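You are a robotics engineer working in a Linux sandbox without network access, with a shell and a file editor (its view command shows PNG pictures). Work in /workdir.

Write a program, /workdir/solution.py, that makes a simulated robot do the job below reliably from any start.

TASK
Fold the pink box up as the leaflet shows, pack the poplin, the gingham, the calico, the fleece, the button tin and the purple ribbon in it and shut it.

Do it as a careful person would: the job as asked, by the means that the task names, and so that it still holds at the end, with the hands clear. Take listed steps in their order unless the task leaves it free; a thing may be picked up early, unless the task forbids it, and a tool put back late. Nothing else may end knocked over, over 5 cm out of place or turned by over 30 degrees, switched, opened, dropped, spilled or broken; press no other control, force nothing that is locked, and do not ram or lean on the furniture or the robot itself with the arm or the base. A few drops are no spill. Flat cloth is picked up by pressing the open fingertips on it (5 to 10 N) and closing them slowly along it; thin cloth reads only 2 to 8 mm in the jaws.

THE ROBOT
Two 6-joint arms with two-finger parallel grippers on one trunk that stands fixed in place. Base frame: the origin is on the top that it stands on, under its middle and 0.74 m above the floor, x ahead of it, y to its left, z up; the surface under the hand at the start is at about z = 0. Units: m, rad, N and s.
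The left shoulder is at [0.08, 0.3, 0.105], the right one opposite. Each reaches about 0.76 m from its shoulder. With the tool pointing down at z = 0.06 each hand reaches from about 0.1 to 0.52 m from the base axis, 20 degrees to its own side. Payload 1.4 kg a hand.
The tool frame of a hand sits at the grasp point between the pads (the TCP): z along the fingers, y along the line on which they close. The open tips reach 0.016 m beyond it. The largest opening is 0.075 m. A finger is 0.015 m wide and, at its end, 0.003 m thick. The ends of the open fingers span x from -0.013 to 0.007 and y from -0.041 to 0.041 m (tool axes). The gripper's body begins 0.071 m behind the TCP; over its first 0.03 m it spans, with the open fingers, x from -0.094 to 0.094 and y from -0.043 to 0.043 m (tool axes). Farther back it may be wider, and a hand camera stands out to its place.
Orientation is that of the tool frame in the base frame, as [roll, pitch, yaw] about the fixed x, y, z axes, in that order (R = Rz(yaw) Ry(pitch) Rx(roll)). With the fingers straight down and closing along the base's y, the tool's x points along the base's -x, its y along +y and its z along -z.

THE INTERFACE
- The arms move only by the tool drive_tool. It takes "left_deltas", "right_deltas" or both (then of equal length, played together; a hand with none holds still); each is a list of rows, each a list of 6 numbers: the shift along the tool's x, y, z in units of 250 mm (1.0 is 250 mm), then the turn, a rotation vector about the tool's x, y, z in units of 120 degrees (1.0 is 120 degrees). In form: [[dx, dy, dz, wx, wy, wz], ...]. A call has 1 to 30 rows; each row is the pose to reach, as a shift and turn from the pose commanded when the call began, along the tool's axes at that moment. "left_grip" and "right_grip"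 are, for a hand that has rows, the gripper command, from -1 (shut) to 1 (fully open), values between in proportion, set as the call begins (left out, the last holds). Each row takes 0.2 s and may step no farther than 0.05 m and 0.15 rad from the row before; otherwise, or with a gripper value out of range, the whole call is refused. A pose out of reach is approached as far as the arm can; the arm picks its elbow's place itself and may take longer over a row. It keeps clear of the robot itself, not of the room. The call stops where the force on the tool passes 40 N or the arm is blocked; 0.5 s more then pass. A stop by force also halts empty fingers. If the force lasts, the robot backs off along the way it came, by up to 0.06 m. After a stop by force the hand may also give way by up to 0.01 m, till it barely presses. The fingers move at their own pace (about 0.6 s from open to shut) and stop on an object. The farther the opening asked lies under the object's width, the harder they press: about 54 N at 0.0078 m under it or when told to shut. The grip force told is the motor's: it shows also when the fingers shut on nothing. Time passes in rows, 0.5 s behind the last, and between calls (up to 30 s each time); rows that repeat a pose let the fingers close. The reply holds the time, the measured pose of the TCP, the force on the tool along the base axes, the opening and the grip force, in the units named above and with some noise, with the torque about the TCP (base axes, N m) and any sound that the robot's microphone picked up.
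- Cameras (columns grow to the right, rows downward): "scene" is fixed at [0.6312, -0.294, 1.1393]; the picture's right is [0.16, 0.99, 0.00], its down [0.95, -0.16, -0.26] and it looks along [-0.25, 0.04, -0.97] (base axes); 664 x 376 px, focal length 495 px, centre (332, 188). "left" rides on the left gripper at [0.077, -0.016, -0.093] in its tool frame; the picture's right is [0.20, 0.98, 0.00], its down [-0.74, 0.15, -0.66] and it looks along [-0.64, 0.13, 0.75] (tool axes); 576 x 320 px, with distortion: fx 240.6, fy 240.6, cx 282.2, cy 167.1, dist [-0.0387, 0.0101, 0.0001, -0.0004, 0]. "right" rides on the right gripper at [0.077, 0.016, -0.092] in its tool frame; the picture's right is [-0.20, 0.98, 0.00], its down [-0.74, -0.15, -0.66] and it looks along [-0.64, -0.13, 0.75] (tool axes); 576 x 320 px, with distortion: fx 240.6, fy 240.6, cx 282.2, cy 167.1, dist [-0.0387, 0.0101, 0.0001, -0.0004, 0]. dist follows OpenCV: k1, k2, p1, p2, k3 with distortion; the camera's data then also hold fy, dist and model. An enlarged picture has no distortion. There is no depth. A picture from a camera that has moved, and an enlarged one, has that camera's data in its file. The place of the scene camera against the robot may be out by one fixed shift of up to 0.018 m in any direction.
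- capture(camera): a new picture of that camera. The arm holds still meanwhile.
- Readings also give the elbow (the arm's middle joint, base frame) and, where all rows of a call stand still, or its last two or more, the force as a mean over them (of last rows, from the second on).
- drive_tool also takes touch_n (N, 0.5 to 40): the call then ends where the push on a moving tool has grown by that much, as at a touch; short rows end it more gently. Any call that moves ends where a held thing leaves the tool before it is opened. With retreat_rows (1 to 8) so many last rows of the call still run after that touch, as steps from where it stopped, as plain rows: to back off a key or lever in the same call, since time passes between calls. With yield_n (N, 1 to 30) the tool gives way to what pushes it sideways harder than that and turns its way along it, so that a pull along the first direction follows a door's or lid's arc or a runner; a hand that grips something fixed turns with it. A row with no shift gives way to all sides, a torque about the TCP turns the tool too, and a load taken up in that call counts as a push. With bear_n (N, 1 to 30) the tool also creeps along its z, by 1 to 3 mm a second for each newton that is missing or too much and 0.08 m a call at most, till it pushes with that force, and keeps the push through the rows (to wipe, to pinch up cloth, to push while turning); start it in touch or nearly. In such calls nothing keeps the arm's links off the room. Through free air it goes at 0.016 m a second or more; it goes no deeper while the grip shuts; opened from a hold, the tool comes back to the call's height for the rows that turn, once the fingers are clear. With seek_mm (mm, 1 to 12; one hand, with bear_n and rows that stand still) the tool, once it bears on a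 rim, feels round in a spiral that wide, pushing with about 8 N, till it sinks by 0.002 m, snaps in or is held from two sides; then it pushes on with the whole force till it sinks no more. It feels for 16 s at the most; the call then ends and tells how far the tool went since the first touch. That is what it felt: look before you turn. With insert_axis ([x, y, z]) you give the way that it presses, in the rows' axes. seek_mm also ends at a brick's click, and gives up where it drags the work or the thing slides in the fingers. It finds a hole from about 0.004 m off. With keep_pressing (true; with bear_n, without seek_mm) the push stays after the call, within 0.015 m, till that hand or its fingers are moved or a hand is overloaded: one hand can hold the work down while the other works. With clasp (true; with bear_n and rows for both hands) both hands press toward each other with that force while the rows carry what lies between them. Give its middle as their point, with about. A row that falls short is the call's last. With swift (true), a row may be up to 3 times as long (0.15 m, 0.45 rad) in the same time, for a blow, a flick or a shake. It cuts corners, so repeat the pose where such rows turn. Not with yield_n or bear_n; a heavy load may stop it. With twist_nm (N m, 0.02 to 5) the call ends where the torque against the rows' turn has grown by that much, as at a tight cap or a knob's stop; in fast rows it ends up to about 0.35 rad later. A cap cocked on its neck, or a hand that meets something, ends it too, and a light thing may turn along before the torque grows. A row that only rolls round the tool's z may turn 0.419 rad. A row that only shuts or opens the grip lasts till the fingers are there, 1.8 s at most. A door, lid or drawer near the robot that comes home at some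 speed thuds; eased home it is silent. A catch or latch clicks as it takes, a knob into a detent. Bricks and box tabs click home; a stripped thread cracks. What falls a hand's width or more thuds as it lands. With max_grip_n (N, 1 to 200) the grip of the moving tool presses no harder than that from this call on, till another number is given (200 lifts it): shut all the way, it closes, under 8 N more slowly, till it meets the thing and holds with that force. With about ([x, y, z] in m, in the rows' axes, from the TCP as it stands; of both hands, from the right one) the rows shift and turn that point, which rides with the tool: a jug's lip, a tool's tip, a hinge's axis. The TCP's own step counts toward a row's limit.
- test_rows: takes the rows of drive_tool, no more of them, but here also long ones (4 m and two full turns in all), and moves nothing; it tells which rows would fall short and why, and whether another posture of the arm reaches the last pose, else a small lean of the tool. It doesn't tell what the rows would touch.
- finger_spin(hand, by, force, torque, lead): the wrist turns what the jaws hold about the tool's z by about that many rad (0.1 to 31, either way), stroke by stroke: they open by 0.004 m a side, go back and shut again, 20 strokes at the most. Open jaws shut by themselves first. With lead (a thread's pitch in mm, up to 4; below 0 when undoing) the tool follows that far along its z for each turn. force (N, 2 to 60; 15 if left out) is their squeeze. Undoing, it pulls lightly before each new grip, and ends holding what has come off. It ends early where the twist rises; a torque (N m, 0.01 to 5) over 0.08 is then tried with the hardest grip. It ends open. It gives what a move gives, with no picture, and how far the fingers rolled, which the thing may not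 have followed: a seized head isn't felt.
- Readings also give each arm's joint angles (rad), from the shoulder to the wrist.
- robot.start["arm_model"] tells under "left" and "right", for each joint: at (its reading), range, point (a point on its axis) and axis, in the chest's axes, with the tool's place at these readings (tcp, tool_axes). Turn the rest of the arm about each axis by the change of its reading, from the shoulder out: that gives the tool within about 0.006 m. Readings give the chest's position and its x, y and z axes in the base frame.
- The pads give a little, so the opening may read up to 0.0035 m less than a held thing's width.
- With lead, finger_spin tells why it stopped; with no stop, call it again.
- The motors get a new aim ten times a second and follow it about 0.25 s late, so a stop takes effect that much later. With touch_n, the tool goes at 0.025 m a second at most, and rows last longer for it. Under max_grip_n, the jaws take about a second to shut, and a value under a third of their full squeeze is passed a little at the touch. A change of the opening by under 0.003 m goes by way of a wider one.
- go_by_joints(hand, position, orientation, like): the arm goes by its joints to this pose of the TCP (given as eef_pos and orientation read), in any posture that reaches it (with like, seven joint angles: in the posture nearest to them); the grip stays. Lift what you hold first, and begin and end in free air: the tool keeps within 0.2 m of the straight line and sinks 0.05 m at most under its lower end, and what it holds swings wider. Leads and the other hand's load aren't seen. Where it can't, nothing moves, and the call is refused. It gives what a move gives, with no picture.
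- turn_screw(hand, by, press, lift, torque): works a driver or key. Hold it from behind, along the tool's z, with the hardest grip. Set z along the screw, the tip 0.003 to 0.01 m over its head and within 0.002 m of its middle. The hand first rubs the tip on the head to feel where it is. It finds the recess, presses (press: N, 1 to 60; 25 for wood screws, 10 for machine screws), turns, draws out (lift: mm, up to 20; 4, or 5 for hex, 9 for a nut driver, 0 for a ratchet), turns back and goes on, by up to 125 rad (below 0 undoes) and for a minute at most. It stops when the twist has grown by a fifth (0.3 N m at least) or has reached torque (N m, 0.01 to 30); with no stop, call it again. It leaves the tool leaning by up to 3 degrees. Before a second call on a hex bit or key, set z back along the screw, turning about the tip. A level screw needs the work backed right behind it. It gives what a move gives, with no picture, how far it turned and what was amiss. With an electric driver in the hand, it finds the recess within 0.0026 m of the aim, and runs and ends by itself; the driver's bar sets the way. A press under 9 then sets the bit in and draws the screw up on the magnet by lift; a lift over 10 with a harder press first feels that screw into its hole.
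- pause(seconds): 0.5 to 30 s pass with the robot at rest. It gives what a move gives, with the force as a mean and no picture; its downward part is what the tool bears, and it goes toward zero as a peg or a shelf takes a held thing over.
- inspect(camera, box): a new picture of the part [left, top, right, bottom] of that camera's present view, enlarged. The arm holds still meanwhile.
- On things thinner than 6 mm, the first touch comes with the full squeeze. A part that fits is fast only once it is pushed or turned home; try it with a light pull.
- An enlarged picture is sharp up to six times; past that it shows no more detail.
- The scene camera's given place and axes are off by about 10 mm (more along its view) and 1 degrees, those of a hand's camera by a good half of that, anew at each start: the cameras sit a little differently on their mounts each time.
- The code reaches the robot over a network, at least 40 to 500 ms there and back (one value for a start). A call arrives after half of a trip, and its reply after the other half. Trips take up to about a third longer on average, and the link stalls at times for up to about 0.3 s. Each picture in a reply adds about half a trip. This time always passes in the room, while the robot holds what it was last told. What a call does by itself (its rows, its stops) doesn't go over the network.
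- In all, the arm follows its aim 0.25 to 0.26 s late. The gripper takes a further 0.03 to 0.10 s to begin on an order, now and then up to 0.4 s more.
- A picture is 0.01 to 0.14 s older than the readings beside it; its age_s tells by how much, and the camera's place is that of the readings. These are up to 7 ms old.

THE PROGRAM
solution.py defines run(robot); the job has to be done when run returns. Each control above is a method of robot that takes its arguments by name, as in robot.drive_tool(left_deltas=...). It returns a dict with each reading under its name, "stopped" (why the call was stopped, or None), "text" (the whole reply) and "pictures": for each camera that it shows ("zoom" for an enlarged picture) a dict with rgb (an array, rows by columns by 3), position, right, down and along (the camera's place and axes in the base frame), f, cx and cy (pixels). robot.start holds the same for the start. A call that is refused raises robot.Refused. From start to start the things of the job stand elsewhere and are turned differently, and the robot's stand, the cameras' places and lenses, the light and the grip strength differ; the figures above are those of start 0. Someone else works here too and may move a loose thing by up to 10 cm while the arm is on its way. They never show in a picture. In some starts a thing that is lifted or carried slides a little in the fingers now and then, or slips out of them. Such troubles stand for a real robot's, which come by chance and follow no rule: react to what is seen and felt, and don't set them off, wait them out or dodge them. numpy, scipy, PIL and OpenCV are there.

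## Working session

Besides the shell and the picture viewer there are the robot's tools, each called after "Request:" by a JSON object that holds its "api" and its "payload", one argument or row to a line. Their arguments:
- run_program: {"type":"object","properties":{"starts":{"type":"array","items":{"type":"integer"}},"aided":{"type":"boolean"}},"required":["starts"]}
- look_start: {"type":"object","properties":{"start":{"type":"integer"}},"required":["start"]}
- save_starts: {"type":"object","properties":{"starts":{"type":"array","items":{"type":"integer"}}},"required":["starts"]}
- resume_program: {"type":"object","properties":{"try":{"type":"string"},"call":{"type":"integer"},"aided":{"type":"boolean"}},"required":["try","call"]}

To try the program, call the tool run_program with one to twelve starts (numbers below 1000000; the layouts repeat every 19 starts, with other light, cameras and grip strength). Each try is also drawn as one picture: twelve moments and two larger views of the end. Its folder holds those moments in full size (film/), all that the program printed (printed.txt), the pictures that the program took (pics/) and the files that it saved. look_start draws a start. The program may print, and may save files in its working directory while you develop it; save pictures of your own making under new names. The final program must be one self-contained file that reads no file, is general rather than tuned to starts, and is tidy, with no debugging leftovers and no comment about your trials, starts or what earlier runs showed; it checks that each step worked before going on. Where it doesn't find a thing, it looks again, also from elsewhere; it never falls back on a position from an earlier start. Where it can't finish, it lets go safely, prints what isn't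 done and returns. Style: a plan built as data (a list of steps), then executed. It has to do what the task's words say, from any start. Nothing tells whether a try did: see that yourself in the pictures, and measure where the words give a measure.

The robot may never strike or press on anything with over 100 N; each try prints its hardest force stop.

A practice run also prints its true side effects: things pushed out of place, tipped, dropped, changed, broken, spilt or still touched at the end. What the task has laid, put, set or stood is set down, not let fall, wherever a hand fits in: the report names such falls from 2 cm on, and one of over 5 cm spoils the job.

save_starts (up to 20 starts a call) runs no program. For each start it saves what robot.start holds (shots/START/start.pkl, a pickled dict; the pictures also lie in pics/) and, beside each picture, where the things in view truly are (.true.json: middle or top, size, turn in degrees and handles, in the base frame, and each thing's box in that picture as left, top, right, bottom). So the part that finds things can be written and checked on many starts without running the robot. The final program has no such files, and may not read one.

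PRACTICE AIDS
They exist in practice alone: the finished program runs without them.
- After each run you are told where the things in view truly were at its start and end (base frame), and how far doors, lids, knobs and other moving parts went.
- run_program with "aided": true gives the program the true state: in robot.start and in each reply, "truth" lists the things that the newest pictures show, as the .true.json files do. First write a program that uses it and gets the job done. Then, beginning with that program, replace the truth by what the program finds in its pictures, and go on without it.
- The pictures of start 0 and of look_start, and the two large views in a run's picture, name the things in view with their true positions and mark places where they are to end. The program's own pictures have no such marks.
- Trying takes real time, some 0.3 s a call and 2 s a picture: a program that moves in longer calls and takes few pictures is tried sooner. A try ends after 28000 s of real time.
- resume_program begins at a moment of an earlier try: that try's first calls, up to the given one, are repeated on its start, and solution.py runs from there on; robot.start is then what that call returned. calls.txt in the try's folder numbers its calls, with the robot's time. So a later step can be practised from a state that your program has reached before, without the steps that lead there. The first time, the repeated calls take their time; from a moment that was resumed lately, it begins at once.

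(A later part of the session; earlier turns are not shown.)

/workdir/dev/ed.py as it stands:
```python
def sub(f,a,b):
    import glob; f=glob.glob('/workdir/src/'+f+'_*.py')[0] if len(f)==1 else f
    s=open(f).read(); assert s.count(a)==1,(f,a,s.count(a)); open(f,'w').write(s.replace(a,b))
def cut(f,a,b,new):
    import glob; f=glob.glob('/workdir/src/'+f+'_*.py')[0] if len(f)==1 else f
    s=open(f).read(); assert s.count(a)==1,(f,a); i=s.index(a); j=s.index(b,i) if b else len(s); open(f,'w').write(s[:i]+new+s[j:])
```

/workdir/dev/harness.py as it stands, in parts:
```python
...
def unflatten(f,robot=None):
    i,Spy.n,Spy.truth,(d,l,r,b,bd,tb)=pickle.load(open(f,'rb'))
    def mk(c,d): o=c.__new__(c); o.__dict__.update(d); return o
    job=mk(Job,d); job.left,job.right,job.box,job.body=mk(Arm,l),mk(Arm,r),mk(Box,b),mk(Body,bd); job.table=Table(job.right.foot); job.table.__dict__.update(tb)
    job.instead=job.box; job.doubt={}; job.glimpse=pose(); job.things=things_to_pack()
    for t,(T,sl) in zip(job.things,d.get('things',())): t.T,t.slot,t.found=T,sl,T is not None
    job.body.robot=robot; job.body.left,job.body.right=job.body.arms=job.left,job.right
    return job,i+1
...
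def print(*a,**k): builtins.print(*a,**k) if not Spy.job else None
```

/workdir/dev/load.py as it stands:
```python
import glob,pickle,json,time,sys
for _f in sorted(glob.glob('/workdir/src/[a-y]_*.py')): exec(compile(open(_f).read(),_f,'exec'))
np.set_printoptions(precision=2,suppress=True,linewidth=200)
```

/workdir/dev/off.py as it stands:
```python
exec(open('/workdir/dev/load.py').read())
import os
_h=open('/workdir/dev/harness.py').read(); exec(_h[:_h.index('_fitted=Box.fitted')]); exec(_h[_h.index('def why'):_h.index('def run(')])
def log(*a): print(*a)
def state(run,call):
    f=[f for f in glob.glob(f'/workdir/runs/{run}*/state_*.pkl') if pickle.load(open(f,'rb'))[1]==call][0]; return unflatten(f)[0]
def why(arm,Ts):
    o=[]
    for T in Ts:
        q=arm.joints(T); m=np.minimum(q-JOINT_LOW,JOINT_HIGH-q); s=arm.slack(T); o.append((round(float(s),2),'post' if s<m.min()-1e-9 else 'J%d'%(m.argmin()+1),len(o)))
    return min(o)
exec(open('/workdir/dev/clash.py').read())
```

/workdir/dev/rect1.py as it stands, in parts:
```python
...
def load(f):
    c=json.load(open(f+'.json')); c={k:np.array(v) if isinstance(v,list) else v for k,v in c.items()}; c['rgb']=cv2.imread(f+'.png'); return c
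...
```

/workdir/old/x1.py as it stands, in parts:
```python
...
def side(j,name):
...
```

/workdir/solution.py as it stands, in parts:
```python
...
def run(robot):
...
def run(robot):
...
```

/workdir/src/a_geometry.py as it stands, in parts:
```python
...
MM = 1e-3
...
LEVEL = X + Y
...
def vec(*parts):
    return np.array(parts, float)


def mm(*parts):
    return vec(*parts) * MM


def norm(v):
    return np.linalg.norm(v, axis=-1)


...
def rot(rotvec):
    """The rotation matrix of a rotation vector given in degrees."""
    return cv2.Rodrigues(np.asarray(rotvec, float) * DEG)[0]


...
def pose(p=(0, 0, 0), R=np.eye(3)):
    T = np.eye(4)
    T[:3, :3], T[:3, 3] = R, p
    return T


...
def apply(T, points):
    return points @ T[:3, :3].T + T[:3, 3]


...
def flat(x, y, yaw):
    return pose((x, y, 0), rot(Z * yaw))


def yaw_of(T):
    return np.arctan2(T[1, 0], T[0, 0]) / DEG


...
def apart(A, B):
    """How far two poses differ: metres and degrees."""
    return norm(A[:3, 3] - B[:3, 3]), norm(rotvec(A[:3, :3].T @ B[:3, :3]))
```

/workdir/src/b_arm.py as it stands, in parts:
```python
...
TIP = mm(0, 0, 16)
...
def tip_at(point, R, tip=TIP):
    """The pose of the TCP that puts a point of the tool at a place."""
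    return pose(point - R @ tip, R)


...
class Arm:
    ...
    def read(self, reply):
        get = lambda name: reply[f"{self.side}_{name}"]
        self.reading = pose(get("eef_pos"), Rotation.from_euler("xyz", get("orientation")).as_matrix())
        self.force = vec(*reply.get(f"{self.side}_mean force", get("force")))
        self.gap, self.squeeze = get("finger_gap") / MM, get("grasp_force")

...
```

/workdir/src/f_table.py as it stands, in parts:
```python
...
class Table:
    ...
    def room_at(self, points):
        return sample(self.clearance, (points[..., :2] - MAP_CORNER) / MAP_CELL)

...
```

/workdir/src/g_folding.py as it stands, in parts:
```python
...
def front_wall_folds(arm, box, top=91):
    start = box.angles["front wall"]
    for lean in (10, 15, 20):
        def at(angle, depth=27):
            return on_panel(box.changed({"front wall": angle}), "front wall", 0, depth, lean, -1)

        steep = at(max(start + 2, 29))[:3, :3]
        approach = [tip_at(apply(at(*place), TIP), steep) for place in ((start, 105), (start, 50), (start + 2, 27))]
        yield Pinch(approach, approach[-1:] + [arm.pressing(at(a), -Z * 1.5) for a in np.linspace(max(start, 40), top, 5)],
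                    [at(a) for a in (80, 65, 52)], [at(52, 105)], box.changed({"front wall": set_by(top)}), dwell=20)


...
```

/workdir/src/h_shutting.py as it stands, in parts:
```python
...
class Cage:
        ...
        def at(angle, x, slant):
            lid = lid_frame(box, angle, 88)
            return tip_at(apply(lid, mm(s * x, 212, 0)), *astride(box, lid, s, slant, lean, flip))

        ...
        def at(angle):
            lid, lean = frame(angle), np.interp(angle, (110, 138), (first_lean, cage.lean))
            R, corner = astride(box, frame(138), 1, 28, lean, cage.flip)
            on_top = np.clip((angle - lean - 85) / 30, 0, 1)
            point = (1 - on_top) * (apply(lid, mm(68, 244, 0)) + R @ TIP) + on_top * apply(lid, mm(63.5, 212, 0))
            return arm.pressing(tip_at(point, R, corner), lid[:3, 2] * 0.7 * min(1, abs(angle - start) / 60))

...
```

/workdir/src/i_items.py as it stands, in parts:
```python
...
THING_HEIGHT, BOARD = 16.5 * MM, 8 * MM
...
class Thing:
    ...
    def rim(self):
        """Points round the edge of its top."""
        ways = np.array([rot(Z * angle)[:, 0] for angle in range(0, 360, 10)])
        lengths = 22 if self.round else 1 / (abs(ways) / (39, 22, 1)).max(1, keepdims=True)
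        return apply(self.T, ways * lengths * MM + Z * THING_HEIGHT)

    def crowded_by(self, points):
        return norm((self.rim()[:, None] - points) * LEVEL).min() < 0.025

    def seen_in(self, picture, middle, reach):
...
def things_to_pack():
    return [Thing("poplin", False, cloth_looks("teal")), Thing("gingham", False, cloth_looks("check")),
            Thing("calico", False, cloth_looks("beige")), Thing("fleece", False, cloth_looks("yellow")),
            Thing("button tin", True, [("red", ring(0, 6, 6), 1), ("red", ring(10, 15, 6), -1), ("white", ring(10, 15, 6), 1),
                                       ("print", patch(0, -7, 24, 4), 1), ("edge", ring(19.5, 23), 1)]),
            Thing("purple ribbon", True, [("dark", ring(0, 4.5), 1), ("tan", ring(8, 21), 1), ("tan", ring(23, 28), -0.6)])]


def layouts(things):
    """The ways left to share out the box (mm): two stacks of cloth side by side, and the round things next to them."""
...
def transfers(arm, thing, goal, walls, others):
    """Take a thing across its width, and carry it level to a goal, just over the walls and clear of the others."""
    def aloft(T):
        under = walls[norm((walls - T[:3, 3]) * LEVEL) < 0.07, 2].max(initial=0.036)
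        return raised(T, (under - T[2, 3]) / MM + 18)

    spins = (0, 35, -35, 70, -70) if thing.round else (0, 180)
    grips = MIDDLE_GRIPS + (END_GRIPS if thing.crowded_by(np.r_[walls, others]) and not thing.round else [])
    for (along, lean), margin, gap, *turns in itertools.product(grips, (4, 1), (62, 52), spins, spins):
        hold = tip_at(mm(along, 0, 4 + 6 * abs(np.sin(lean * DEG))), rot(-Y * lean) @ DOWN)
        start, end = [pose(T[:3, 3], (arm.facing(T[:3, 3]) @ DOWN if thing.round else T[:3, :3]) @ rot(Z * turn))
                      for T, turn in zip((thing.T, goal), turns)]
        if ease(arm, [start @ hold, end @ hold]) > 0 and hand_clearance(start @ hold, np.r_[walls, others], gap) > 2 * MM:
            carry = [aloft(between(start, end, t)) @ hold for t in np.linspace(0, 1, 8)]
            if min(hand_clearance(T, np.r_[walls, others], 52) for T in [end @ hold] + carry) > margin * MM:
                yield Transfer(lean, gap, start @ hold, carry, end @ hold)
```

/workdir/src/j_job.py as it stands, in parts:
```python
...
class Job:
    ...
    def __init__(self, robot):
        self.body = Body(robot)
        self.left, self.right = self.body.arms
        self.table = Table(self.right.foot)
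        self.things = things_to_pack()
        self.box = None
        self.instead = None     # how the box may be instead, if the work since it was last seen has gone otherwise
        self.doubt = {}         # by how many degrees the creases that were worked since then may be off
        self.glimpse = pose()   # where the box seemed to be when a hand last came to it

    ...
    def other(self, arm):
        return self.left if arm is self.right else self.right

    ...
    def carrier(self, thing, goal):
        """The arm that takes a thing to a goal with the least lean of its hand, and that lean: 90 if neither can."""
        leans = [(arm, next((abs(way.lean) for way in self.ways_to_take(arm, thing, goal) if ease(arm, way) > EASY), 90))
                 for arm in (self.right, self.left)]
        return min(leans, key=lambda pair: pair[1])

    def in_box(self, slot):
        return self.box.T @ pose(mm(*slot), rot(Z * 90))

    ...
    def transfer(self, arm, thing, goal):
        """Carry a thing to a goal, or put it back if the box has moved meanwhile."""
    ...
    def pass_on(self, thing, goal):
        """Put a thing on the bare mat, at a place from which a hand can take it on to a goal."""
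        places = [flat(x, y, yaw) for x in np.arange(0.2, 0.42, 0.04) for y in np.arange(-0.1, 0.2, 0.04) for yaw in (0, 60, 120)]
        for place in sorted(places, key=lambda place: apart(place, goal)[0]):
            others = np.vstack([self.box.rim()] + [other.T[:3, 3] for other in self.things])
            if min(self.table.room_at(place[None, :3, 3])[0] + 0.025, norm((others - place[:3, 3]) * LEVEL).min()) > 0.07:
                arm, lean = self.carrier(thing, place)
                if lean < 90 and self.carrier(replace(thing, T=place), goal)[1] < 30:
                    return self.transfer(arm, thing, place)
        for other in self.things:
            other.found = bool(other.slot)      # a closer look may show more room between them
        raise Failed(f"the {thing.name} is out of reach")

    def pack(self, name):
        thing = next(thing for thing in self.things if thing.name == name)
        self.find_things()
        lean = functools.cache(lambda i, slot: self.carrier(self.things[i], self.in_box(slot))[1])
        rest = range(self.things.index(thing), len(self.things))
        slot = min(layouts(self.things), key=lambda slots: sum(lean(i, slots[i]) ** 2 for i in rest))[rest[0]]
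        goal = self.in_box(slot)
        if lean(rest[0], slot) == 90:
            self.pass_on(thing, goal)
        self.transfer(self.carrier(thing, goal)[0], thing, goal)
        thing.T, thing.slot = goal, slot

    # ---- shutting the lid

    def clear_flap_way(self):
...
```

View /tmp/s.png

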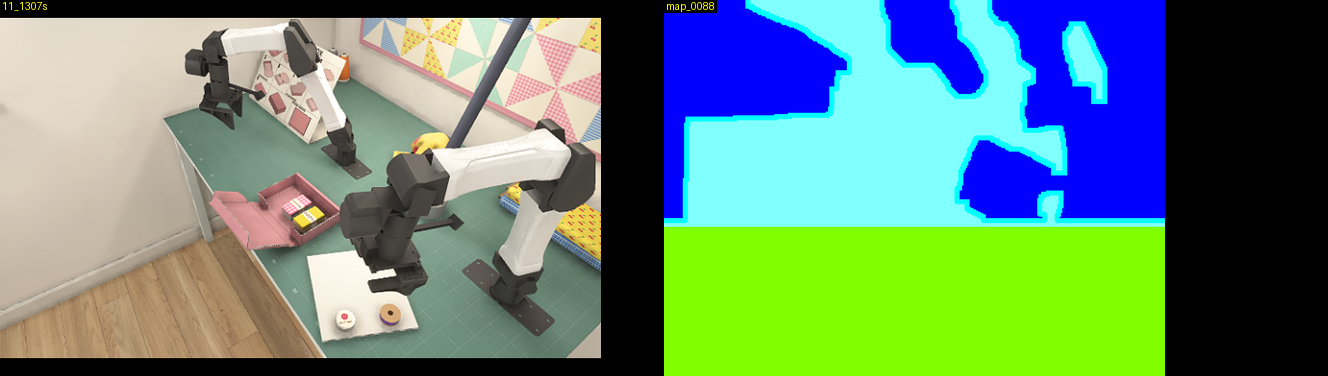

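```bash
cd /workdir; cat > /tmp/e.py <<'E'
exec(open('dev/ed.py').read())
sub('g','''        approach = [tip_at(apply(at(*place), TIP), steep) for place in ((start, 105), (start, 50), (start + 2, 27))]
''','''        tips = [apply(at(*place), TIP) for place in ((start, 105), (start, 50), (start + 2, 27))]
        approach = [tip_at(vec(x, y, max(z, 16 * MM)), steep) for x, y, z in tips]      # the lower finger stays off the mat
''')
cut('j','''        """Put a thing on the bare mat, at a place from''','''        for other in self.things:
            other.found = bool''','''        """Put a thing on the bare mat, at a roomy place from which a hand can take it on to a goal."""
        def room(place):
            return min(0.06, self.table.room_at(place[None, :3, 3])[0], norm((rims - place[:3, 3]) * LEVEL).min() - 0.01)

        rims = np.vstack([self.box.rim()] + [other.rim() for other in self.things if other is not thing])
        places = [flat(x, y, yaw) for x in np.arange(0.2, 0.42, 0.04) for y in np.arange(-0.1, 0.2, 0.02) for yaw in (0, 60, 120)]
        for place in sorted(places, key=lambda place: (-room(place), apart(place, goal)[0])):
            if room(place) > (0.03 if thing.round else 0.045):
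                arm, lean = self.carrier(thing, place)
                if lean < 90 and self.carrier(replace(thing, T=place), goal)[1] < 30:
                    return self.transfer(arm, thing, place)
''')
E
python3 /tmp/e.py; cat > dev/t41.py <<'E'
exec(open('/workdir/dev/off.py').read())
import time,sys
for d in sorted(glob.glob('runs/10[356]_*'))[int(sys.argv[1])::4]:
    fs=[f for f in glob.glob(d+'/state_*.pkl') if pickle.load(open(f,'rb'))[0]==18]
    if not fs: continue
    job=unflatten(fs[0])[0]; out=[]
    job.transfer=lambda arm,thing,place:(arm.side[0],(place[:2,3]*1000).round().astype(int).tolist(),round(yaw_of(place)))
    slots=next(layouts(job.things)); t0=time.time()
    for i in (2,4):
        try: out.append(job.pass_on(job.things[i],job.in_box(slots[i])))
        except Failed as f: out.append(str(f))
    print(d,out,round(time.time()-t0,1),flush=True)
E
for i in 0 1 2 3; do timeout 200 python3 dev/t41.py $i & done; wait
```

```text
runs/103_start116 ['the calico is out of reach', 'the button tin is out of reach'] 0.2
runs/103_start132 ['the calico is out of reach', 'the button tin is out of reach'] 0.2
runs/103_start137 [('l', [200, -20], 0), ('l', [200, -20], 0)] 2.1
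runs/103_start136 ['the calico is out of reach', ('l', [200, 200], 0)] 2.2
runs/103_start111 [('l', [200, -20], 0), ('l', [200, -20], 0)] 3.1
runs/103_start133 [('l', [200, 200], 60), ('l', [200, 200], 0)] 3.3
runs/103_start138 ['the calico is out of reach', 'the button tin is out of reach'] 0.2
runs/103_start141 [('l', [360, 0], 0), ('l', [360, 0], 0)] 1.3
runs/103_start144 [('l', [200, 200], 60), ('l', [200, 200], 0)] 3.1
runs/105_start139 [('l', [200, -20], 0), ('r', [200, -20], 0)] 2.1
runs/103_start47 [('l', [400, -60], 0), ('r', [400, -60], 0)] 2.6
runs/105_start145 [('r', [400, 0], 0), ('l', [400, 0], 0)] 2.9
runs/103_start134 ['the calico is out of reach', ('l', [400, 200], 0)] 6.3
runs/105_start148 [('l', [400, 20], 0), ('l', [400, 20], 0)] 3.2
runs/105_start203 [('l', [400, 80], 60), ('l', [400, 80], 0)] 3.5
runs/105_start132 ['the calico is out of reach', 'the button tin is out of reach'] 0.2
runs/105_start207 ['the calico is out of reach', ('l', [200, -60], 0)] 1.6
runs/105_start206 [('l', [200, -20], 0), ('l', [200, -20], 0)] 2.8
runs/105_start209 [('l', [200, 200], 60), ('l', [200, 200], 0)] 3.0
runs/105_start201 [('l', [200, 200], 60), ('l', [200, 200], 0)] 3.0
runs/105_start208 ['the calico is out of reach', 'the button tin is out of reach'] 0.2
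runs/106_start132 ['the calico is out of reach', 'the button tin is out of reach'] 0.2
runs/106_start111 [('l', [200, -20], 0), ('l', [200, -20], 0)] 2.9
runs/105_start47 [('l', [400, -60], 0), ('r', [400, -60], 0)] 3.0
runs/106_start154 ['the calico is out of reach', 'the button tin is out of reach'] 0.2
runs/106_start207 ['the calico is out of reach', ('l', [200, -60], 0)] 1.7
runs/106_start156 [('l', [200, -20], 0), ('l', [200, -20], 0)] 3.1
runs/106_start208 ['the calico is out of reach', 'the button tin is out of reach'] 0.2
runs/106_start152 [('l', [200, 180], 60), ('l', [200, 180], 0)] 4.3
runs/106_start203 [('l', [400, 80], 60), ('l', [400, 80], 0)] 1.3
runs/106_start153 ['the calico is out of reach', ('l', [360, 200], 0)] 6.2
runs/106_start206 [('l', [200, -20], 0), ('l', [200, -20], 0)] 1.3
```

```bash
cd /workdir; cat > /tmp/e.py <<'E'
exec(open('dev/ed.py').read())
cut('j','''        """Put a thing on the bare mat, at a roomy place''','''        for other in self.things:
            other.found = bool''','''        """Put a thing on the bare mat or where another has lain, so that a hand can take it on to a goal."""
        rims = np.vstack([self.box.rim()] + [other.rim() for other in self.things if other is not thing])
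        grid = mm(*itertools.product(range(200, 420, 40), range(-60, 200, 20), [0]))
        spots = sorted([*grid[self.table.room_at(grid) > 0.045], *self.vacated], key=lambda spot: norm(spot - goal[:3, 3]))
        for spot, yaw in itertools.product(spots, [0] if thing.round else range(0, 180, 30)):
            passed = replace(thing, T=pose(spot, rot(Z * yaw)))
            if passed.distance_to(rims) > 0.018 and self.carrier(passed, goal)[1] < 30:
                arm, lean = self.carrier(thing, passed.T)
                if lean < 90:
                    return self.transfer(arm, thing, passed.T)
''')
sub('j','''        goal = self.in_box(slot)
        if lean(rest[0], slot) == 90:''','''        start, goal = thing.T[:3, 3], self.in_box(slot)
        if lean(rest[0], slot) == 90:''')
sub('j','''        thing.T, thing.slot = goal, slot
''','''        thing.T, thing.slot = goal, slot
        if start[2] == BOARD:
            self.vacated.append(start)
''')
sub('j','''        self.things = things_to_pack()
''','''        self.things = things_to_pack()
        self.vacated = []       # the spots on the board from which things have been packed
''')
sub('i','''    def crowded_by(self, points):
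        return norm((self.rim()[:, None] - points) * LEVEL).min() < 0.025
''','''    def distance_to(self, points):
        return norm((self.rim()[:, None] - points) * LEVEL).min()
''')
sub('i','''thing.crowded_by(np.r_[walls, others]) and''','''thing.distance_to(np.r_[walls, others]) < 0.025 and''')
E
python3 /tmp/e.py; grep -n crowded_by src/*; cat > dev/t41.py <<'E'
exec(open('/workdir/dev/off.py').read())
import time,sys
for d in sorted(glob.glob('runs/10[356]_*'))[int(sys.argv[1])::4]:
    fs=[f for f in glob.glob(d+'/state_*.pkl') if pickle.load(open(f,'rb'))[0]==17]
    if not fs: continue
    job=unflatten(fs[0])[0]; out=[]; job.vacated=[]
    job.transfer=lambda arm,thing,place:(arm.side[0],(place[:3,3]*1000).round().astype(int).tolist(),round(yaw_of(place)))
    t0=time.time()
    for i,t in enumerate(job.things):
        if t.slot: continue
        if i in(2,4):
            slots=next(layouts(job.things))
            try: out.append(job.pass_on(job.things[i],job.in_box(slots[i])))
            except Failed as f: out.append(str(f))
        for o in job.things: o.found=True
        job.pack(t.name)
    print(d,out,len(job.vacated),round(time.time()-t0,1),flush=True)
E
for i in 0 1 2 3; do timeout 100 python3 dev/t41.py $i & done; wait
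```

```text
runs/103_start132 [('l', [197, 137, 8], 90), ('l', [280, 32, 8], 0)] 5 33.4
runs/103_start116 [('l', [370, 35, 8], 90), ('r', [296, 18, 8], 0)] 5 36.5
runs/103_start133 [('r', [200, 120, 0], 0), ('r', [298, 81, 8], 0)] 5 38.0
runs/103_start136 [('l', [287, -15, 8], 0), ('l', [287, -15, 8], 0)] 5 31.0
runs/103_start111 [('l', [200, -40, 0], 0), ('l', [240, -40, 0], 0)] 5 74.2
runs/103_start138 ['the calico is out of reach', ('r', [220, 71, 8], 0)] 5 36.5
runs/103_start137 [('l', [240, -20, 0], 0), ('l', [240, -40, 0], 0)] 5 42.8
```

```bash
cd /workdir; cp -r src old/src15; cat src/[a-y]_*.py > solution.py; cp solution.py old/solution_107.py; python3 -c "import solution; print(len(solution.PLAN))"; python3 -m pyflakes solution.py 2>&1 | head; python3 - <<'E'
import ast,re
s=open('/workdir/solution.py').read(); t=ast.parse(s)
names=set()
for n in ast.walk(t):
    if isinstance(n,(ast.FunctionDef,ast.ClassDef)): names.add(n.name)
    if isinstance(n,ast.Name) and isinstance(n.ctx,ast.Store): names.add(n.id)
    if isinstance(n,ast.alias): names.add(n.asname or n.name)
    if isinstance(n,ast.Attribute) and isinstance(n.ctx,ast.Store): names.add(n.attr)
print([n for n in names if len(re.findall(r'\b'+re.escape(n)+r'\b',s))<2])
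print(max(map(len,s.splitlines())), len(s.splitlines()))
E
grep -n -i 'truth\|open(\|pickle\|imwrite\|print(\|trial\|\brun [0-9]\|start [0-9]' solution.py; sed -n 1,25p solution.py
```

```text
25
python3.13: No module named pyflakes
['run']
131 1971
611:                trials = [x + np.eye(len(x))[i] * spread[i] * size * k for k in (0, -0.5, 0.5, -1, 1)]
612:                x = max(trials, key=lambda t: self.stepped(t, creases).agreement(pictures) - 10 * norm(t / spread) ** 2)
1954:            print(f"Trying again to {title}: {failure}.")
1963:            print(f"Could not {step[0]}: {failure}.")
1964:            print("Not done:", "; ".join(title for title, *_ in PLAN[number:]))
1967:        print("The box is folded, packed and shut.")
1971:        print(f"The hands could not be parked: {failure}.")
import contextlib
import functools
import itertools
from dataclasses import dataclass, replace

import cv2
import numpy as np
from scipy.ndimage import map_coordinates
from scipy.optimize import least_squares
from scipy.spatial.transform import Rotation

# ---------------------------------------------------------------- geometry
# Poses are 4 x 4 matrices in metres. Angles are in degrees, but for the arms' joints.

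MM = 1e-3
DEG = np.pi / 180
X, Y, Z = np.eye(3)
LEVEL = X + Y


class Failed(Exception):
    """A step did not have its effect, or cannot be carried out."""


class Slipped(Failed):
```

```bash
cd /workdir; sed -i 's/\btrials\b/probes/g' src/d_box.py; python3 - <<'E'
f='/workdir/src/a_geometry.py'; s=open(f).read()
open(f,'w').write('''"""Fold the pink box up, pack the four cloths, the button tin and the ribbon in it, and shut it.

The plan at the end of this file lists the steps; run() carries them out one by one.
"""
'''+s)
E
cat src/[a-y]_*.py > solution.py; cp solution.py old/solution_107.py; python3 -c "import solution; print(len(solution.PLAN))"
```

```text
25
```

Request:
{"api": "run_program", "payload": {
  "starts": [212,213,214,215,216,217,218,219,220,221,222,223]
}}

```text
start 212: the program ran to its end; ended at 1424 s after 686 calls; force stops 0; side effects: none; picture: runs/107_start212/film.png
truly, at the start (base frame, m): pink box middle [0.267, -0.255, 0.002], turned 95.0 degrees; poplin middle [0.402, 0.007, 0.016], turned -163.0 degrees; pink box inside top [0.265, -0.255, 0.003], turned 95.0 degrees; gingham middle [0.294, -0.019, 0.016], turned -168.0 degrees; calico middle [0.383, 0.083, 0.016], turned -169.0 degrees; fleece middle [0.274, 0.056, 0.016], turned -164.0 degrees; button tin middle [0.358, 0.157, 0.017], turned -166.0 degrees; purple ribbon middle [0.261, 0.132, 0.017], turned -166.0 degrees; pink box inner wall middle [0.403, -0.243, 0.002], turned to 0.0 degrees (shut 90.0, open 0.0); pink box wall top middle [0.381, -0.245, 0.002], turned to -0.0 degrees (shut 90.0, open 0.0); pink box front wall middle [0.358, -0.247, 0.002], turned to -0.0 degrees (shut 90.0, open 0.0); pink box left front ear middle [0.369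, -0.368, 0.002], turned to 0.0 degrees (shut 90.0, open 0.0); pink box left side middle [0.277, -0.376, 0.002], turned to 0.0 degrees (shut 90.0, open 0.0); pink box right front ear middle [0.349, -0.127, 0.002], turned to 0.0 degrees (shut 90.0, open 0.0); pink box right side middle [0.256, -0.134, 0.002], turned to 0.0 degrees (shut 90.0, open 0.0); pink box back wall middle [0.176, -0.263, 0.002], turned to -0.0 degrees (shut 90.0, open 0.0)
truly, at the end (base frame, m): pink box middle [0.297, -0.186, 0.002], turned -89.0 degrees; calico middle [0.307, -0.185, 0.011], turned -175.0 degrees; button tin middle [0.271, -0.128, 0.012], turned 119.0 degrees; purple ribbon middle [0.329, -0.126, 0.012], turned 159.0 degrees; pink box right side middle [0.299, -0.288, 0.021], turned to 89.0 degrees (shut 90.0, open 0.0); goods board middle [0.329, 0.069, 0.004], turned -166.0 degrees; leaflet middle [-0.016, -0.644, 0.133], turned 78.0 degrees; pink box lid middle [0.302, -0.186, 0.039], turned to 90.6 degrees (shut 90.0, open 0.0); pink box wall top middle [0.228, -0.188, 0.041], turned to 88.5 degrees (shut 90.0, open 0.0); pink box lid flap middle [0.236, -0.188, 0.022], turned to 89.7 degrees (shut 90.0, open 0.0); pink box inner wall middle [0.232, -0.188, 0.022], turned to 90.4 degrees (shut 90.0, open 0.0); pink box front wall middle [0.225, -0.188, 0.021], turned to 89.2 degrees (shut 90.0, open 0.0); pink box back wall middle [0.368, -0.185, 0.021], turned to 90.6 degrees (shut 90.0, open 0.0); pink box left front ear middle [0.227, -0.11, 0.021], turned to 89.5 degrees (shut 90.0, open 0.0)
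truly, parts that move: pink box inner wall turns from 90 (shut) to 0 (open) degrees: 0 at the start, 0 to 108.3 on the way, 90.4 at the end; pink box wall top turns from 90 (shut) to 0 (open) degrees: -0 at the start, -0 to 98.6 on the way, 88.5 at the end; pink box front wall turns from 90 (shut) to 0 (open) degrees: -0 at the start, -3.3 to 90.6 on the way, 89.2 at the end; pink box left front ear turns from 90 (shut) to 0 (open) degrees: 0 at the start, -30 to 151.9 on the way, 89.5 at the end; pink box left side turns from 90 (shut) to 0 (open) degrees: 0 at the start, 0 to 148.5 on the way, 89 at the end; pink box right front ear turns from 90 (shut) to 0 (open) degrees: 0 at the start, -29 to 150.4 on the way, 89.5 at the end; pink box right side turns from 90 (shut) to 0 (open) degrees: 0 at the start, 0 to 148.3 on the way, 89 at the end; pink box back wall turns from 90 (shut) to 0 (open) degrees: -0 at the start, -0.8 to 90.7 on the way, 90.6 at the end
The box is folded, packed and shut.

start 213: the program ran to its end; ended at 753 s after 386 calls; force stops 0; side effects: none; picture: runs/107_start213/film.png
truly, at the start (base frame, m): pink box middle [0.268, -0.232, 0.002], turned 81.0 degrees; poplin middle [0.231, 0.073, 0.016], turned 84.0 degrees; pink box inside top [0.267, -0.232, 0.003], turned 81.0 degrees; gingham middle [0.249, 0.183, 0.016], turned 79.0 degrees; calico middle [0.308, 0.061, 0.016], turned 78.0 degrees; fleece middle [0.326, 0.171, 0.016], turned 83.0 degrees; button tin middle [0.386, 0.054, 0.017], turned 81.0 degrees; purple ribbon middle [0.401, 0.153, 0.017], turned 81.0 degrees; pink box inner wall middle [0.403, -0.254, 0.002], turned to 0.0 degrees (shut 90.0, open 0.0); pink box wall top middle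 [0.381, -0.25, 0.002], turned to -0.0 degrees (shut 90.0, open 0.0); pink box front wall middle [0.358, -0.247, 0.002], turned to -0.0 degrees (shut 90.0, open 0.0); pink box left front ear middle [0.341, -0.366, 0.002], turned to 0.0 degrees (shut 90.0, open 0.0); pink box left side middle [0.249, -0.352, 0.002], turned to 0.0 degrees (shut 90.0, open 0.0); pink box right front ear middle [0.378, -0.127, 0.002], turned to 0.0 degrees (shut 90.0, open 0.0); goods board middle [0.317, 0.116, 0.004], turned 81.0 degrees; pink box right side middle [0.287, -0.113, 0.002], turned to 0.0 degrees (shut 90.0, open 0.0)
truly, at the end (base frame, m): pink box middle [0.365, -0.451, 0.002], turned -171.0 degrees; poplin middle [0.231, 0.073, 0.016], turned 84.0 degrees; pink box inside top [0.365, -0.453, 0.003], turned -171.0 degrees; gingham middle [0.249, 0.183, 0.016], turned 79.0 degrees; calico middle [0.308, 0.061, 0.016], turned 78.0 degrees; fleece middle [0.326, 0.171, 0.016], turned 83.0 degrees; button tin middle [0.386, 0.054, 0.017], turned 81.0 degrees; purple ribbon middle [0.401, 0.153, 0.017], turned 81.0 degrees; pink box right back ear middle [0.273, -0.556, 0.021], turned to -13.6 degrees (shut 90.0, open 0.0); pink box back wall middle [0.379, -0.541, 0.002], turned to -0.0 degrees (shut 90.0, open 0.0); pink box right side middle [0.264, -0.467, 0.021], turned to 88.6 degrees (shut 90.0, open 0.0); pink box right lid wing middle [0.282, -0.646, 0.002], turned to 0.5 degrees (shut 90.0, open 0.0); pink box lid middle [0.392, -0.626, 0.002], turned to 0.0 degrees (shut 90.0, open 0.0); pink box right front ear middle [0.278, -0.395, 0.022], turned to 89.4 degrees (shut 90.0, open 0.0); pink box left back ear middle [0.485, -0.523, 0.021], turned to -15.1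 degrees (shut 90.0, open 0.0); pink box inner wall middle [0.352, -0.366, 0.056], turned to 1.5 degrees (shut 90.0, open 0.0)
truly, parts that move: pink box inner wall turns from 90 (shut) to 0 (open) degrees: 0 at the start, 0 to 9.5 on the way, 1.5 at the end; pink box wall top turns from 90 (shut) to 0 (open) degrees: -0 at the start, -0 to 102.1 on the way, 58.9 at the end; pink box front wall turns from 90 (shut) to 0 (open) degrees: -0 at the start, -0.2 to 89.5 on the way, 51.7 at the end; pink box left front ear turns from 90 (shut) to 0 (open) degrees: 0 at the start, -30.6 to 151.9 on the way, 90.4 at the end; pink box left side turns from 90 (shut) to 0 (open) degrees: 0 at the start, 0 to 148.6 on the way, 88.9 at the end; pink box right front ear turns from 90 (shut) to 0 (open) degrees: 0 at the start, -28.1 to 150.2 on the way, 89.4 at the end; pink box right side turns from 90 (shut) to 0 (open) degrees: 0 at the start, 0 to 148.1 on the way, 88.6 at the end; pink box back wall turns from 90 (shut) to 0 (open) degrees: -0 at the start, -1.5 to 1 on the way, -0 at the end
Trying again to roll the front wall in: the fingers have not come down astride the front wall.
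Trying again to roll the front wall in: the box has moved.
Trying again to roll the front wall in: the box has moved.
Trying again to roll the front wall in: the box has moved.
Trying again to roll the front wall in: the box has moved.
Could not roll the front wall in: the box has moved.
Not done: roll the front wall in; turn the right back ear in; turn the left back ear in; raise the back wall; fold the flap; fold the right wing; fold the left wing; pack the poplin; pack the gingham; pack the calico; pack the fleece; pack the button tin; pack the purple ribbon; tuck the lid's wings in; shut the lid

start 214: the program ran to its end; ended at 1422 s after 740 calls; force stops 0; side effects: none; picture: runs/107_start214/film.png
truly, at the start (base frame, m): pink box middle [0.337, -0.27, 0.002], turned 71.0 degrees; poplin middle [0.226, 0.141, 0.016], turned 5.0 degrees; gingham middle [0.338, 0.144, 0.016], turned 0.0 degrees; calico middle [0.229, 0.063, 0.016], turned -1.0 degrees; fleece middle [0.341, 0.066, 0.016], turned 4.0 degrees; button tin middle [0.238, -0.015, 0.017], turned 2.0 degrees; purple ribbon middle [0.338, -0.011, 0.017], turned 2.0 degrees; pink box front wall middle [0.423, -0.3, 0.002], turned to -0.0 degrees (shut 90.0, open 0.0); pink box wall top middle [0.445, -0.307, 0.002], turned to -0.0 degrees (shut 90.0, open 0.0); pink box inner wall middle [0.466, -0.314, 0.002], turned to 0.0 degrees (shut 90.0, open 0.0); pink box left front ear middle [0.385, -0.414, 0.002], turned to 0.0 degrees (shut 90.0, open 0.0); pink box right front ear middle [0.464, -0.186, 0.002], turned to 0.0 degrees (shut 90.0, open 0.0); pink box left side middle [0.298, -0.385, 0.002], turned to 0.0 degrees (shut 90.0, open 0.0); pink box right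 side middle [0.376, -0.155, 0.002], turned to 0.0 degrees (shut 90.0, open 0.0); pink box back wall middle [0.251, -0.24, 0.002], turned to -0.0 degrees (shut 90.0, open 0.0); pink box left back ear middle [0.212, -0.355, 0.002], turned to 0.0 degrees (shut 90.0, open 0.0)
truly, at the end (base frame, m): pink box middle [0.313, -0.182, 0.002], turned -89.0 degrees; poplin middle [0.315, -0.123, 0.011], turned 0.0 degrees; pink box inside top [0.315, -0.182, 0.003], turned -89.0 degrees; gingham middle [0.32, -0.124, 0.027], turned 3.0 degrees; calico middle [0.323, -0.178, 0.011], turned 4.0 degrees; fleece middle [0.32, -0.179, 0.027], turned 2.0 degrees; leaflet middle [0.098, -0.711, 0.133], turned 83.0 degrees; pink box right side middle [0.315, -0.284, 0.021], turned to 89.0 degrees (shut 90.0, open 0.0); pink box right lid wing middle [0.317, -0.28, 0.025], turned to 86.9 degrees (shut 90.0, open 0.0); goods board middle [0.285, 0.065, 0.004], turned 2.0 degrees; pink box lid middle [0.318, -0.182, 0.039], turned to 90.6 degrees (shut 90.0, open 0.0); pink box wall top middle [0.245, -0.183, 0.041], turned to 88.1 degrees (shut 90.0, open 0.0); pink box lid flap middle [0.252, -0.183, 0.022], turned to 89.8 degrees (shut 90.0, open 0.0); pink box inner wall middle [0.249, -0.183, 0.022], turned to 90.9 degrees (shut 90.0, open 0.0); pink box back wall middle [0.385, -0.181, 0.021], turned to 90.6 degrees (shut 90.0, open 0.0); pink box front wall middle [0.242, -0.183, 0.021], turned to 89.2 degrees (shut 90.0, open 0.0)
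truly, parts that move: pink box front wall turns from 90 (shut) to 0 (open) degrees: -0 at the start, -0.1 to 89.9 on the way, 89.2 at the end; pink box wall top turns from 90 (shut) to 0 (open) degrees: -0 at the start, -0 to 98.4 on the way, 88.1 at the end; pink box inner wall turns from 90 (shut) to 0 (open) degrees: 0 at the start, 0 to 108.2 on the way, 90.9 at the end; pink box left front ear turns from 90 (shut) to 0 (open) degrees: 0 at the start, -28.9 to 151.9 on the way, 89.5 at the end; pink box right front ear turns from 90 (shut) to 0 (open) degrees: 0 at the start, -32 to 150.1 on the way, 89.5 at the end; pink box left side turns from 90 (shut) to 0 (open) degrees: 0 at the start, 0 to 148.3 on the way, 89 at the end; pink box right side turns from 90 (shut) to 0 (open) degrees: 0 at the start, 0 to 149 on the way, 89 at the end; pink box back wall turns from 90 (shut) to 0 (open) degrees: -0 at the start, -0.6 to 90.7 on the way, 90.6 at the end
The box is folded, packed and shut.

start 215: the program ran to its end; ended at 1899 s after 760 calls; force stops 0; side effects: none; picture: runs/107_start215/film.png
truly, at the start (base frame, m): pink box middle [0.216, -0.185, 0.002], turned 174.0 degrees; poplin middle [0.204, 0.159, 0.016], turned 40.0 degrees; pink box inside top [0.216, -0.186, 0.003], turned 174.0 degrees; gingham middle [0.294, 0.226, 0.016], turned 35.0 degrees; calico middle [0.251, 0.097, 0.016], turned 34.0 degrees; fleece middle [0.341, 0.164, 0.016], turned 39.0 degrees; button tin middle [0.303, 0.038, 0.017], turned 37.0 degrees; purple ribbon middle [0.383, 0.099, 0.017], turned 37.0 degrees; pink box left back ear middle [0.327, -0.288, 0.002], turned to 0.0 degrees (shut 90.0, open 0.0); pink box left side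 middle [0.337, -0.198, 0.002], turned to 0.0 degrees (shut 90.0, open 0.0); pink box left lid wing middle [0.308, -0.376, 0.002], turned to 0.0 degrees (shut 90.0, open 0.0); goods board middle [0.296, 0.131, 0.004], turned 37.0 degrees; pink box back wall middle [0.206, -0.276, 0.002], turned to -0.0 degrees (shut 90.0, open 0.0); pink box left front ear middle [0.346, -0.106, 0.002], turned to 0.0 degrees (shut 90.0, open 0.0); pink box lid middle [0.197, -0.361, 0.002], turned to 0.0 degrees (shut 90.0, open 0.0); pink box lid flap middle [0.188, -0.442, 0.002], turned to 0.0 degrees (shut 90.0, open 0.0)
truly, at the end (base frame, m): pink box middle [0.299, -0.187, 0.002], turned -84.0 degrees; poplin middle [0.306, -0.185, 0.011], turned 8.0 degrees; pink box inside top [0.301, -0.186, 0.003], turned -84.0 degrees; gingham middle [0.297, -0.127, 0.011], turned 4.0 degrees; fleece middle [0.295, -0.127, 0.027], turned 6.0 degrees; goods board middle [0.296, 0.131, 0.004], turned 37.0 degrees; pink box right side middle [0.31, -0.288, 0.021], turned to 89.1 degrees (shut 90.0, open 0.0); pink box right lid wing middle [0.312, -0.284, 0.024], turned to 87.0 degrees (shut 90.0, open 0.0); leaflet middle [-0.023, -0.668, 0.133], turned 93.0 degrees; pink box lid middle [0.304, -0.186, 0.039], turned to 91.0 degrees (shut 90.0, open 0.0); pink box wall top middle [0.231, -0.194, 0.041], turned to 88.1 degrees (shut 90.0, open 0.0); pink box lid flap middle [0.238, -0.193, 0.021], turned to 89.4 degrees (shut 90.0, open 0.0); pink box inner wall middle [0.235, -0.193, 0.022], turned to 90.8 degrees (shut 90.0, open 0.0); pink box front wall middle [0.228, -0.194, 0.021], turned to 89.2 degrees (shut 90.0, open 0.0); pink box back wall middle [0.37, -0.179, 0.021], turned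 to 90.6 degrees (shut 90.0, open 0.0)
truly, parts that move: pink box left back ear turns from 90 (shut) to 0 (open) degrees: 0 at the start, -34.1 to 151.7 on the way, 89.6 at the end; pink box left side turns from 90 (shut) to 0 (open) degrees: 0 at the start, -0.1 to 149.2 on the way, 89.1 at the end; pink box left lid wing turns from 90 (shut) to 0 (open) degrees: 0 at the start, 0 to 92.8 on the way, 87 at the end; pink box back wall turns from 90 (shut) to 0 (open) degrees: -0 at the start, -1.6 to 90.7 on the way, 90.6 at the end; pink box left front ear turns from 90 (shut) to 0 (open) degrees: 0 at the start, -33.4 to 151.7 on the way, 89.5 at the end; pink box lid turns from 90 (shut) to 0 (open) degrees: 0 at the start, -1 to 91 on the way, 91 at the end; pink box lid flap turns from 90 (shut) to 0 (open) degrees: 0 at the start, 0 to 149.4 on the way, 89.4 at the end; pink box right lid wing turns from 90 (shut) to 0 (open) degrees: 0 at the start, 0 to 104.4 on the way, 87 at the end
The box is folded, packed and shut.

start 216: the program ran to its end; ended at 1687 s after 792 calls; force stops 0; side effects: none; picture: runs/107_start216/film.png
truly, at the start (base frame, m): pink box middle [0.293, -0.303, 0.002], turned -157.0 degrees; poplin middle [0.285, 0.23, 0.016], turned -27.0 degrees; gingham middle [0.382, 0.173, 0.016], turned -32.0 degrees; calico middle [0.246, 0.162, 0.016], turned -33.0 degrees; fleece middle [0.343, 0.106, 0.016], turned -28.0 degrees; button tin middle [0.213, 0.091, 0.017], turned -30.0 degrees; purple ribbon middle [0.299, 0.042, 0.017], turned -30.0 degrees; pink box left side middle [0.405, -0.256, 0.002], turned to 0.0 degrees (shut 90.0, open 0.0); pink box left back ear middle [0.439, -0.339, 0.002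], turned to 0.0 degrees (shut 90.0, open 0.0); pink box back wall middle [0.328, -0.387, 0.002], turned to -0.0 degrees (shut 90.0, open 0.0); pink box left front ear middle [0.369, -0.171, 0.002], turned to 0.0 degrees (shut 90.0, open 0.0); pink box left lid wing middle [0.465, -0.425, 0.002], turned to 0.0 degrees (shut 90.0, open 0.0); pink box front wall middle [0.258, -0.218, 0.002], turned to -0.0 degrees (shut 90.0, open 0.0); pink box lid middle [0.361, -0.466, 0.002], turned to 0.0 degrees (shut 90.0, open 0.0); pink box wall top middle [0.249, -0.197, 0.002], turned to -0.0 degrees (shut 90.0, open 0.0); goods board middle [0.295, 0.134, 0.004], turned -30.0 degrees
truly, at the end (base frame, m): pink box middle [0.314, -0.183, 0.002], turned -89.0 degrees; poplin middle [0.315, -0.12, 0.011], turned -176.0 degrees; pink box inside top [0.316, -0.183, 0.003], turned -89.0 degrees; gingham middle [0.315, -0.122, 0.027], turned -178.0 degrees; calico middle [0.324, -0.182, 0.011], turned 1.0 degrees; fleece middle [0.319, -0.182, 0.027], turned 2.0 degrees; pink box right side middle [0.315, -0.285, 0.021], turned to 89.1 degrees (shut 90.0, open 0.0); pink box right lid wing middle [0.317, -0.281, 0.024], turned to 87.0 degrees (shut 90.0, open 0.0); goods board middle [0.295, 0.134, 0.004], turned -30.0 degrees; leaflet middle [0.001, -0.644, 0.133], turned 91.0 degrees; pink box lid middle [0.318, -0.183, 0.039], turned to 90.8 degrees (shut 90.0, open 0.0); pink box wall top middle [0.245, -0.184, 0.041], turned to 88.2 degrees (shut 90.0, open 0.0); pink box lid flap middle [0.252, -0.184, 0.022], turned to 89.6 degrees (shut 90.0, open 0.0); pink box inner wall middle [0.249, -0.184, 0.022], turned to 90.8 degrees (shut 90.0, open 0.0); pink box front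 wall middle [0.242, -0.184, 0.021], turned to 89.2 degrees (shut 90.0, open 0.0); pink box back wall middle [0.385, -0.182, 0.021], turned to 90.6 degrees (shut 90.0, open 0.0)
truly, parts that move: pink box left side turns from 90 (shut) to 0 (open) degrees: 0 at the start, -0.1 to 148.5 on the way, 89.1 at the end; pink box left back ear turns from 90 (shut) to 0 (open) degrees: 0 at the start, -30.6 to 151.4 on the way, 89.4 at the end; pink box back wall turns from 90 (shut) to 0 (open) degrees: -0 at the start, -1.5 to 90.7 on the way, 90.6 at the end; pink box left front ear turns from 90 (shut) to 0 (open) degrees: 0 at the start, -29.9 to 151.4 on the way, 89.5 at the end; pink box left lid wing turns from 90 (shut) to 0 (open) degrees: 0 at the start, 0 to 98.6 on the way, 87 at the end; pink box front wall turns from 90 (shut) to 0 (open) degrees: -0 at the start, -0.5 to 90.4 on the way, 89.2 at the end; pink box lid turns from 90 (shut) to 0 (open) degrees: 0 at the start, -1.1 to 90.8 on the way, 90.8 at the end; pink box wall top turns from 90 (shut) to 0 (open) degrees: -0 at the start, -0.2 to 98.3 on the way, 88.2 at the end
The box is folded, packed and shut.

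start 217: the program ran to its end; ended at 1514 s after 774 calls; force stops 0; side effects: none; picture: runs/107_start217/film.png
truly, at the start (base frame, m): pink box middle [0.258, -0.328, 0.002], turned -157.0 degrees; poplin middle [0.27, 0.071, 0.016], turned 113.0 degrees; pink box inside top [0.259, -0.329, 0.003], turned -157.0 degrees; gingham middle [0.232, 0.177, 0.016], turned 108.0 degrees; calico middle [0.343, 0.098, 0.016], turned 107.0 degrees; fleece middle [0.305, 0.204, 0.016], turned 112.0 degrees; button tin middle [0.414, 0.13, 0.017], turned 110.0 degrees; purple ribbon middle [0.38, 0.224, 0.017], turned 110.0 degrees; pink box left side middle [0.369, -0.28, 0.002], turned to 0.0 degrees (shut 90.0, open 0.0); pink box left back ear middle [0.405, -0.363, 0.002], turned to 0.0 degrees (shut 90.0, open 0.0); pink box left front ear middle [0.333, -0.195, 0.002], turned to 0.0 degrees (shut 90.0, open 0.0); pink box back wall middle [0.294, -0.412, 0.002], turned to -0.0 degrees (shut 90.0, open 0.0); pink box left lid wing middle [0.432, -0.449, 0.002], turned to 0.0 degrees (shut 90.0, open 0.0); goods board middle [0.324, 0.151, 0.004], turned 110.0 degrees; pink box front wall middle [0.222, -0.244, 0.002], turned to -0.0 degrees (shut 90.0, open 0.0); pink box wall top middle [0.213, -0.223, 0.002], turned to -0.0 degrees (shut 90.0, open 0.0)
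truly, at the end (base frame, m): pink box middle [0.303, -0.178, 0.002], turned -87.0 degrees; pink box inside top [0.305, -0.178, 0.003], turned -87.0 degrees; calico middle [0.313, -0.177, 0.011], turned 4.0 degrees; fleece middle [0.312, -0.177, 0.027], turned 3.0 degrees; button tin middle [0.276, -0.119, 0.012], turned 73.0 degrees; purple ribbon middle [0.337, -0.118, 0.012], turned 66.0 degrees; goods board middle [0.324, 0.151, 0.004], turned 110.0 degrees; pink box right side middle [0.308, -0.28, 0.021], turned to 89.0 degrees (shut 90.0, open 0.0); leaflet middle [-0.022, -0.655, 0.133], turned 90.0 degrees; pink box lid middle [0.308, -0.178, 0.039], turned to 90.6 degrees (shut 90.0, open 0.0); pink box wall top middle [0.235, -0.182, 0.041], turned to 89.4 degrees (shut 90.0, open 0.0); pink box lid flap middle [0.242, -0.181, 0.022], turned to 89.7 degrees (shut 90.0, open 0.0); pink box inner wall middle [0.239, -0.182, 0.022], turned to 89.6 degrees (shut 90.0, open 0.0); pink box front wall middle [0.232, -0.182, 0.021], turned to 89.2 degrees (shut 90.0, open 0.0); pink box back wall middle [0.375, -0.175, 0.021], turned to 90.6 degrees (shut 90.0, open 0.0)
truly, parts that move: pink box left side turns from 90 (shut) to 0 (open) degrees: 0 at the start, 0 to 148.7 on the way, 89 at the end; pink box left back ear turns from 90 (shut) to 0 (open) degrees: 0 at the start, -31.8 to 150.6 on the way, 84.7 at the end; pink box left front ear turns from 90 (shut) to 0 (open) degrees: 0 at the start, -31.1 to 152.3 on the way, 89.5 at the end; pink box back wall turns from 90 (shut) to 0 (open) degrees: -0 at the start, -1.2 to 90.7 on the way, 90.6 at the end; pink box left lid wing turns from 90 (shut) to 0 (open) degrees: 0 at the start, 0 to 101.6 on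 the way, 87 at the end; pink box front wall turns from 90 (shut) to 0 (open) degrees: -0 at the start, -0.4 to 90.7 on the way, 89.2 at the end; pink box wall top turns from 90 (shut) to 0 (open) degrees: -0 at the start, -0.3 to 98.5 on the way, 89.4 at the end; pink box lid turns from 90 (shut) to 0 (open) degrees: 0 at the start, -0.6 to 90.6 on the way, 90.6 at the end
The box is folded, packed and shut.

start 218: the program ran to its end; ended at 2547 s after 1123 calls; force stops 0; side effects: none; picture: runs/107_start218/film.png
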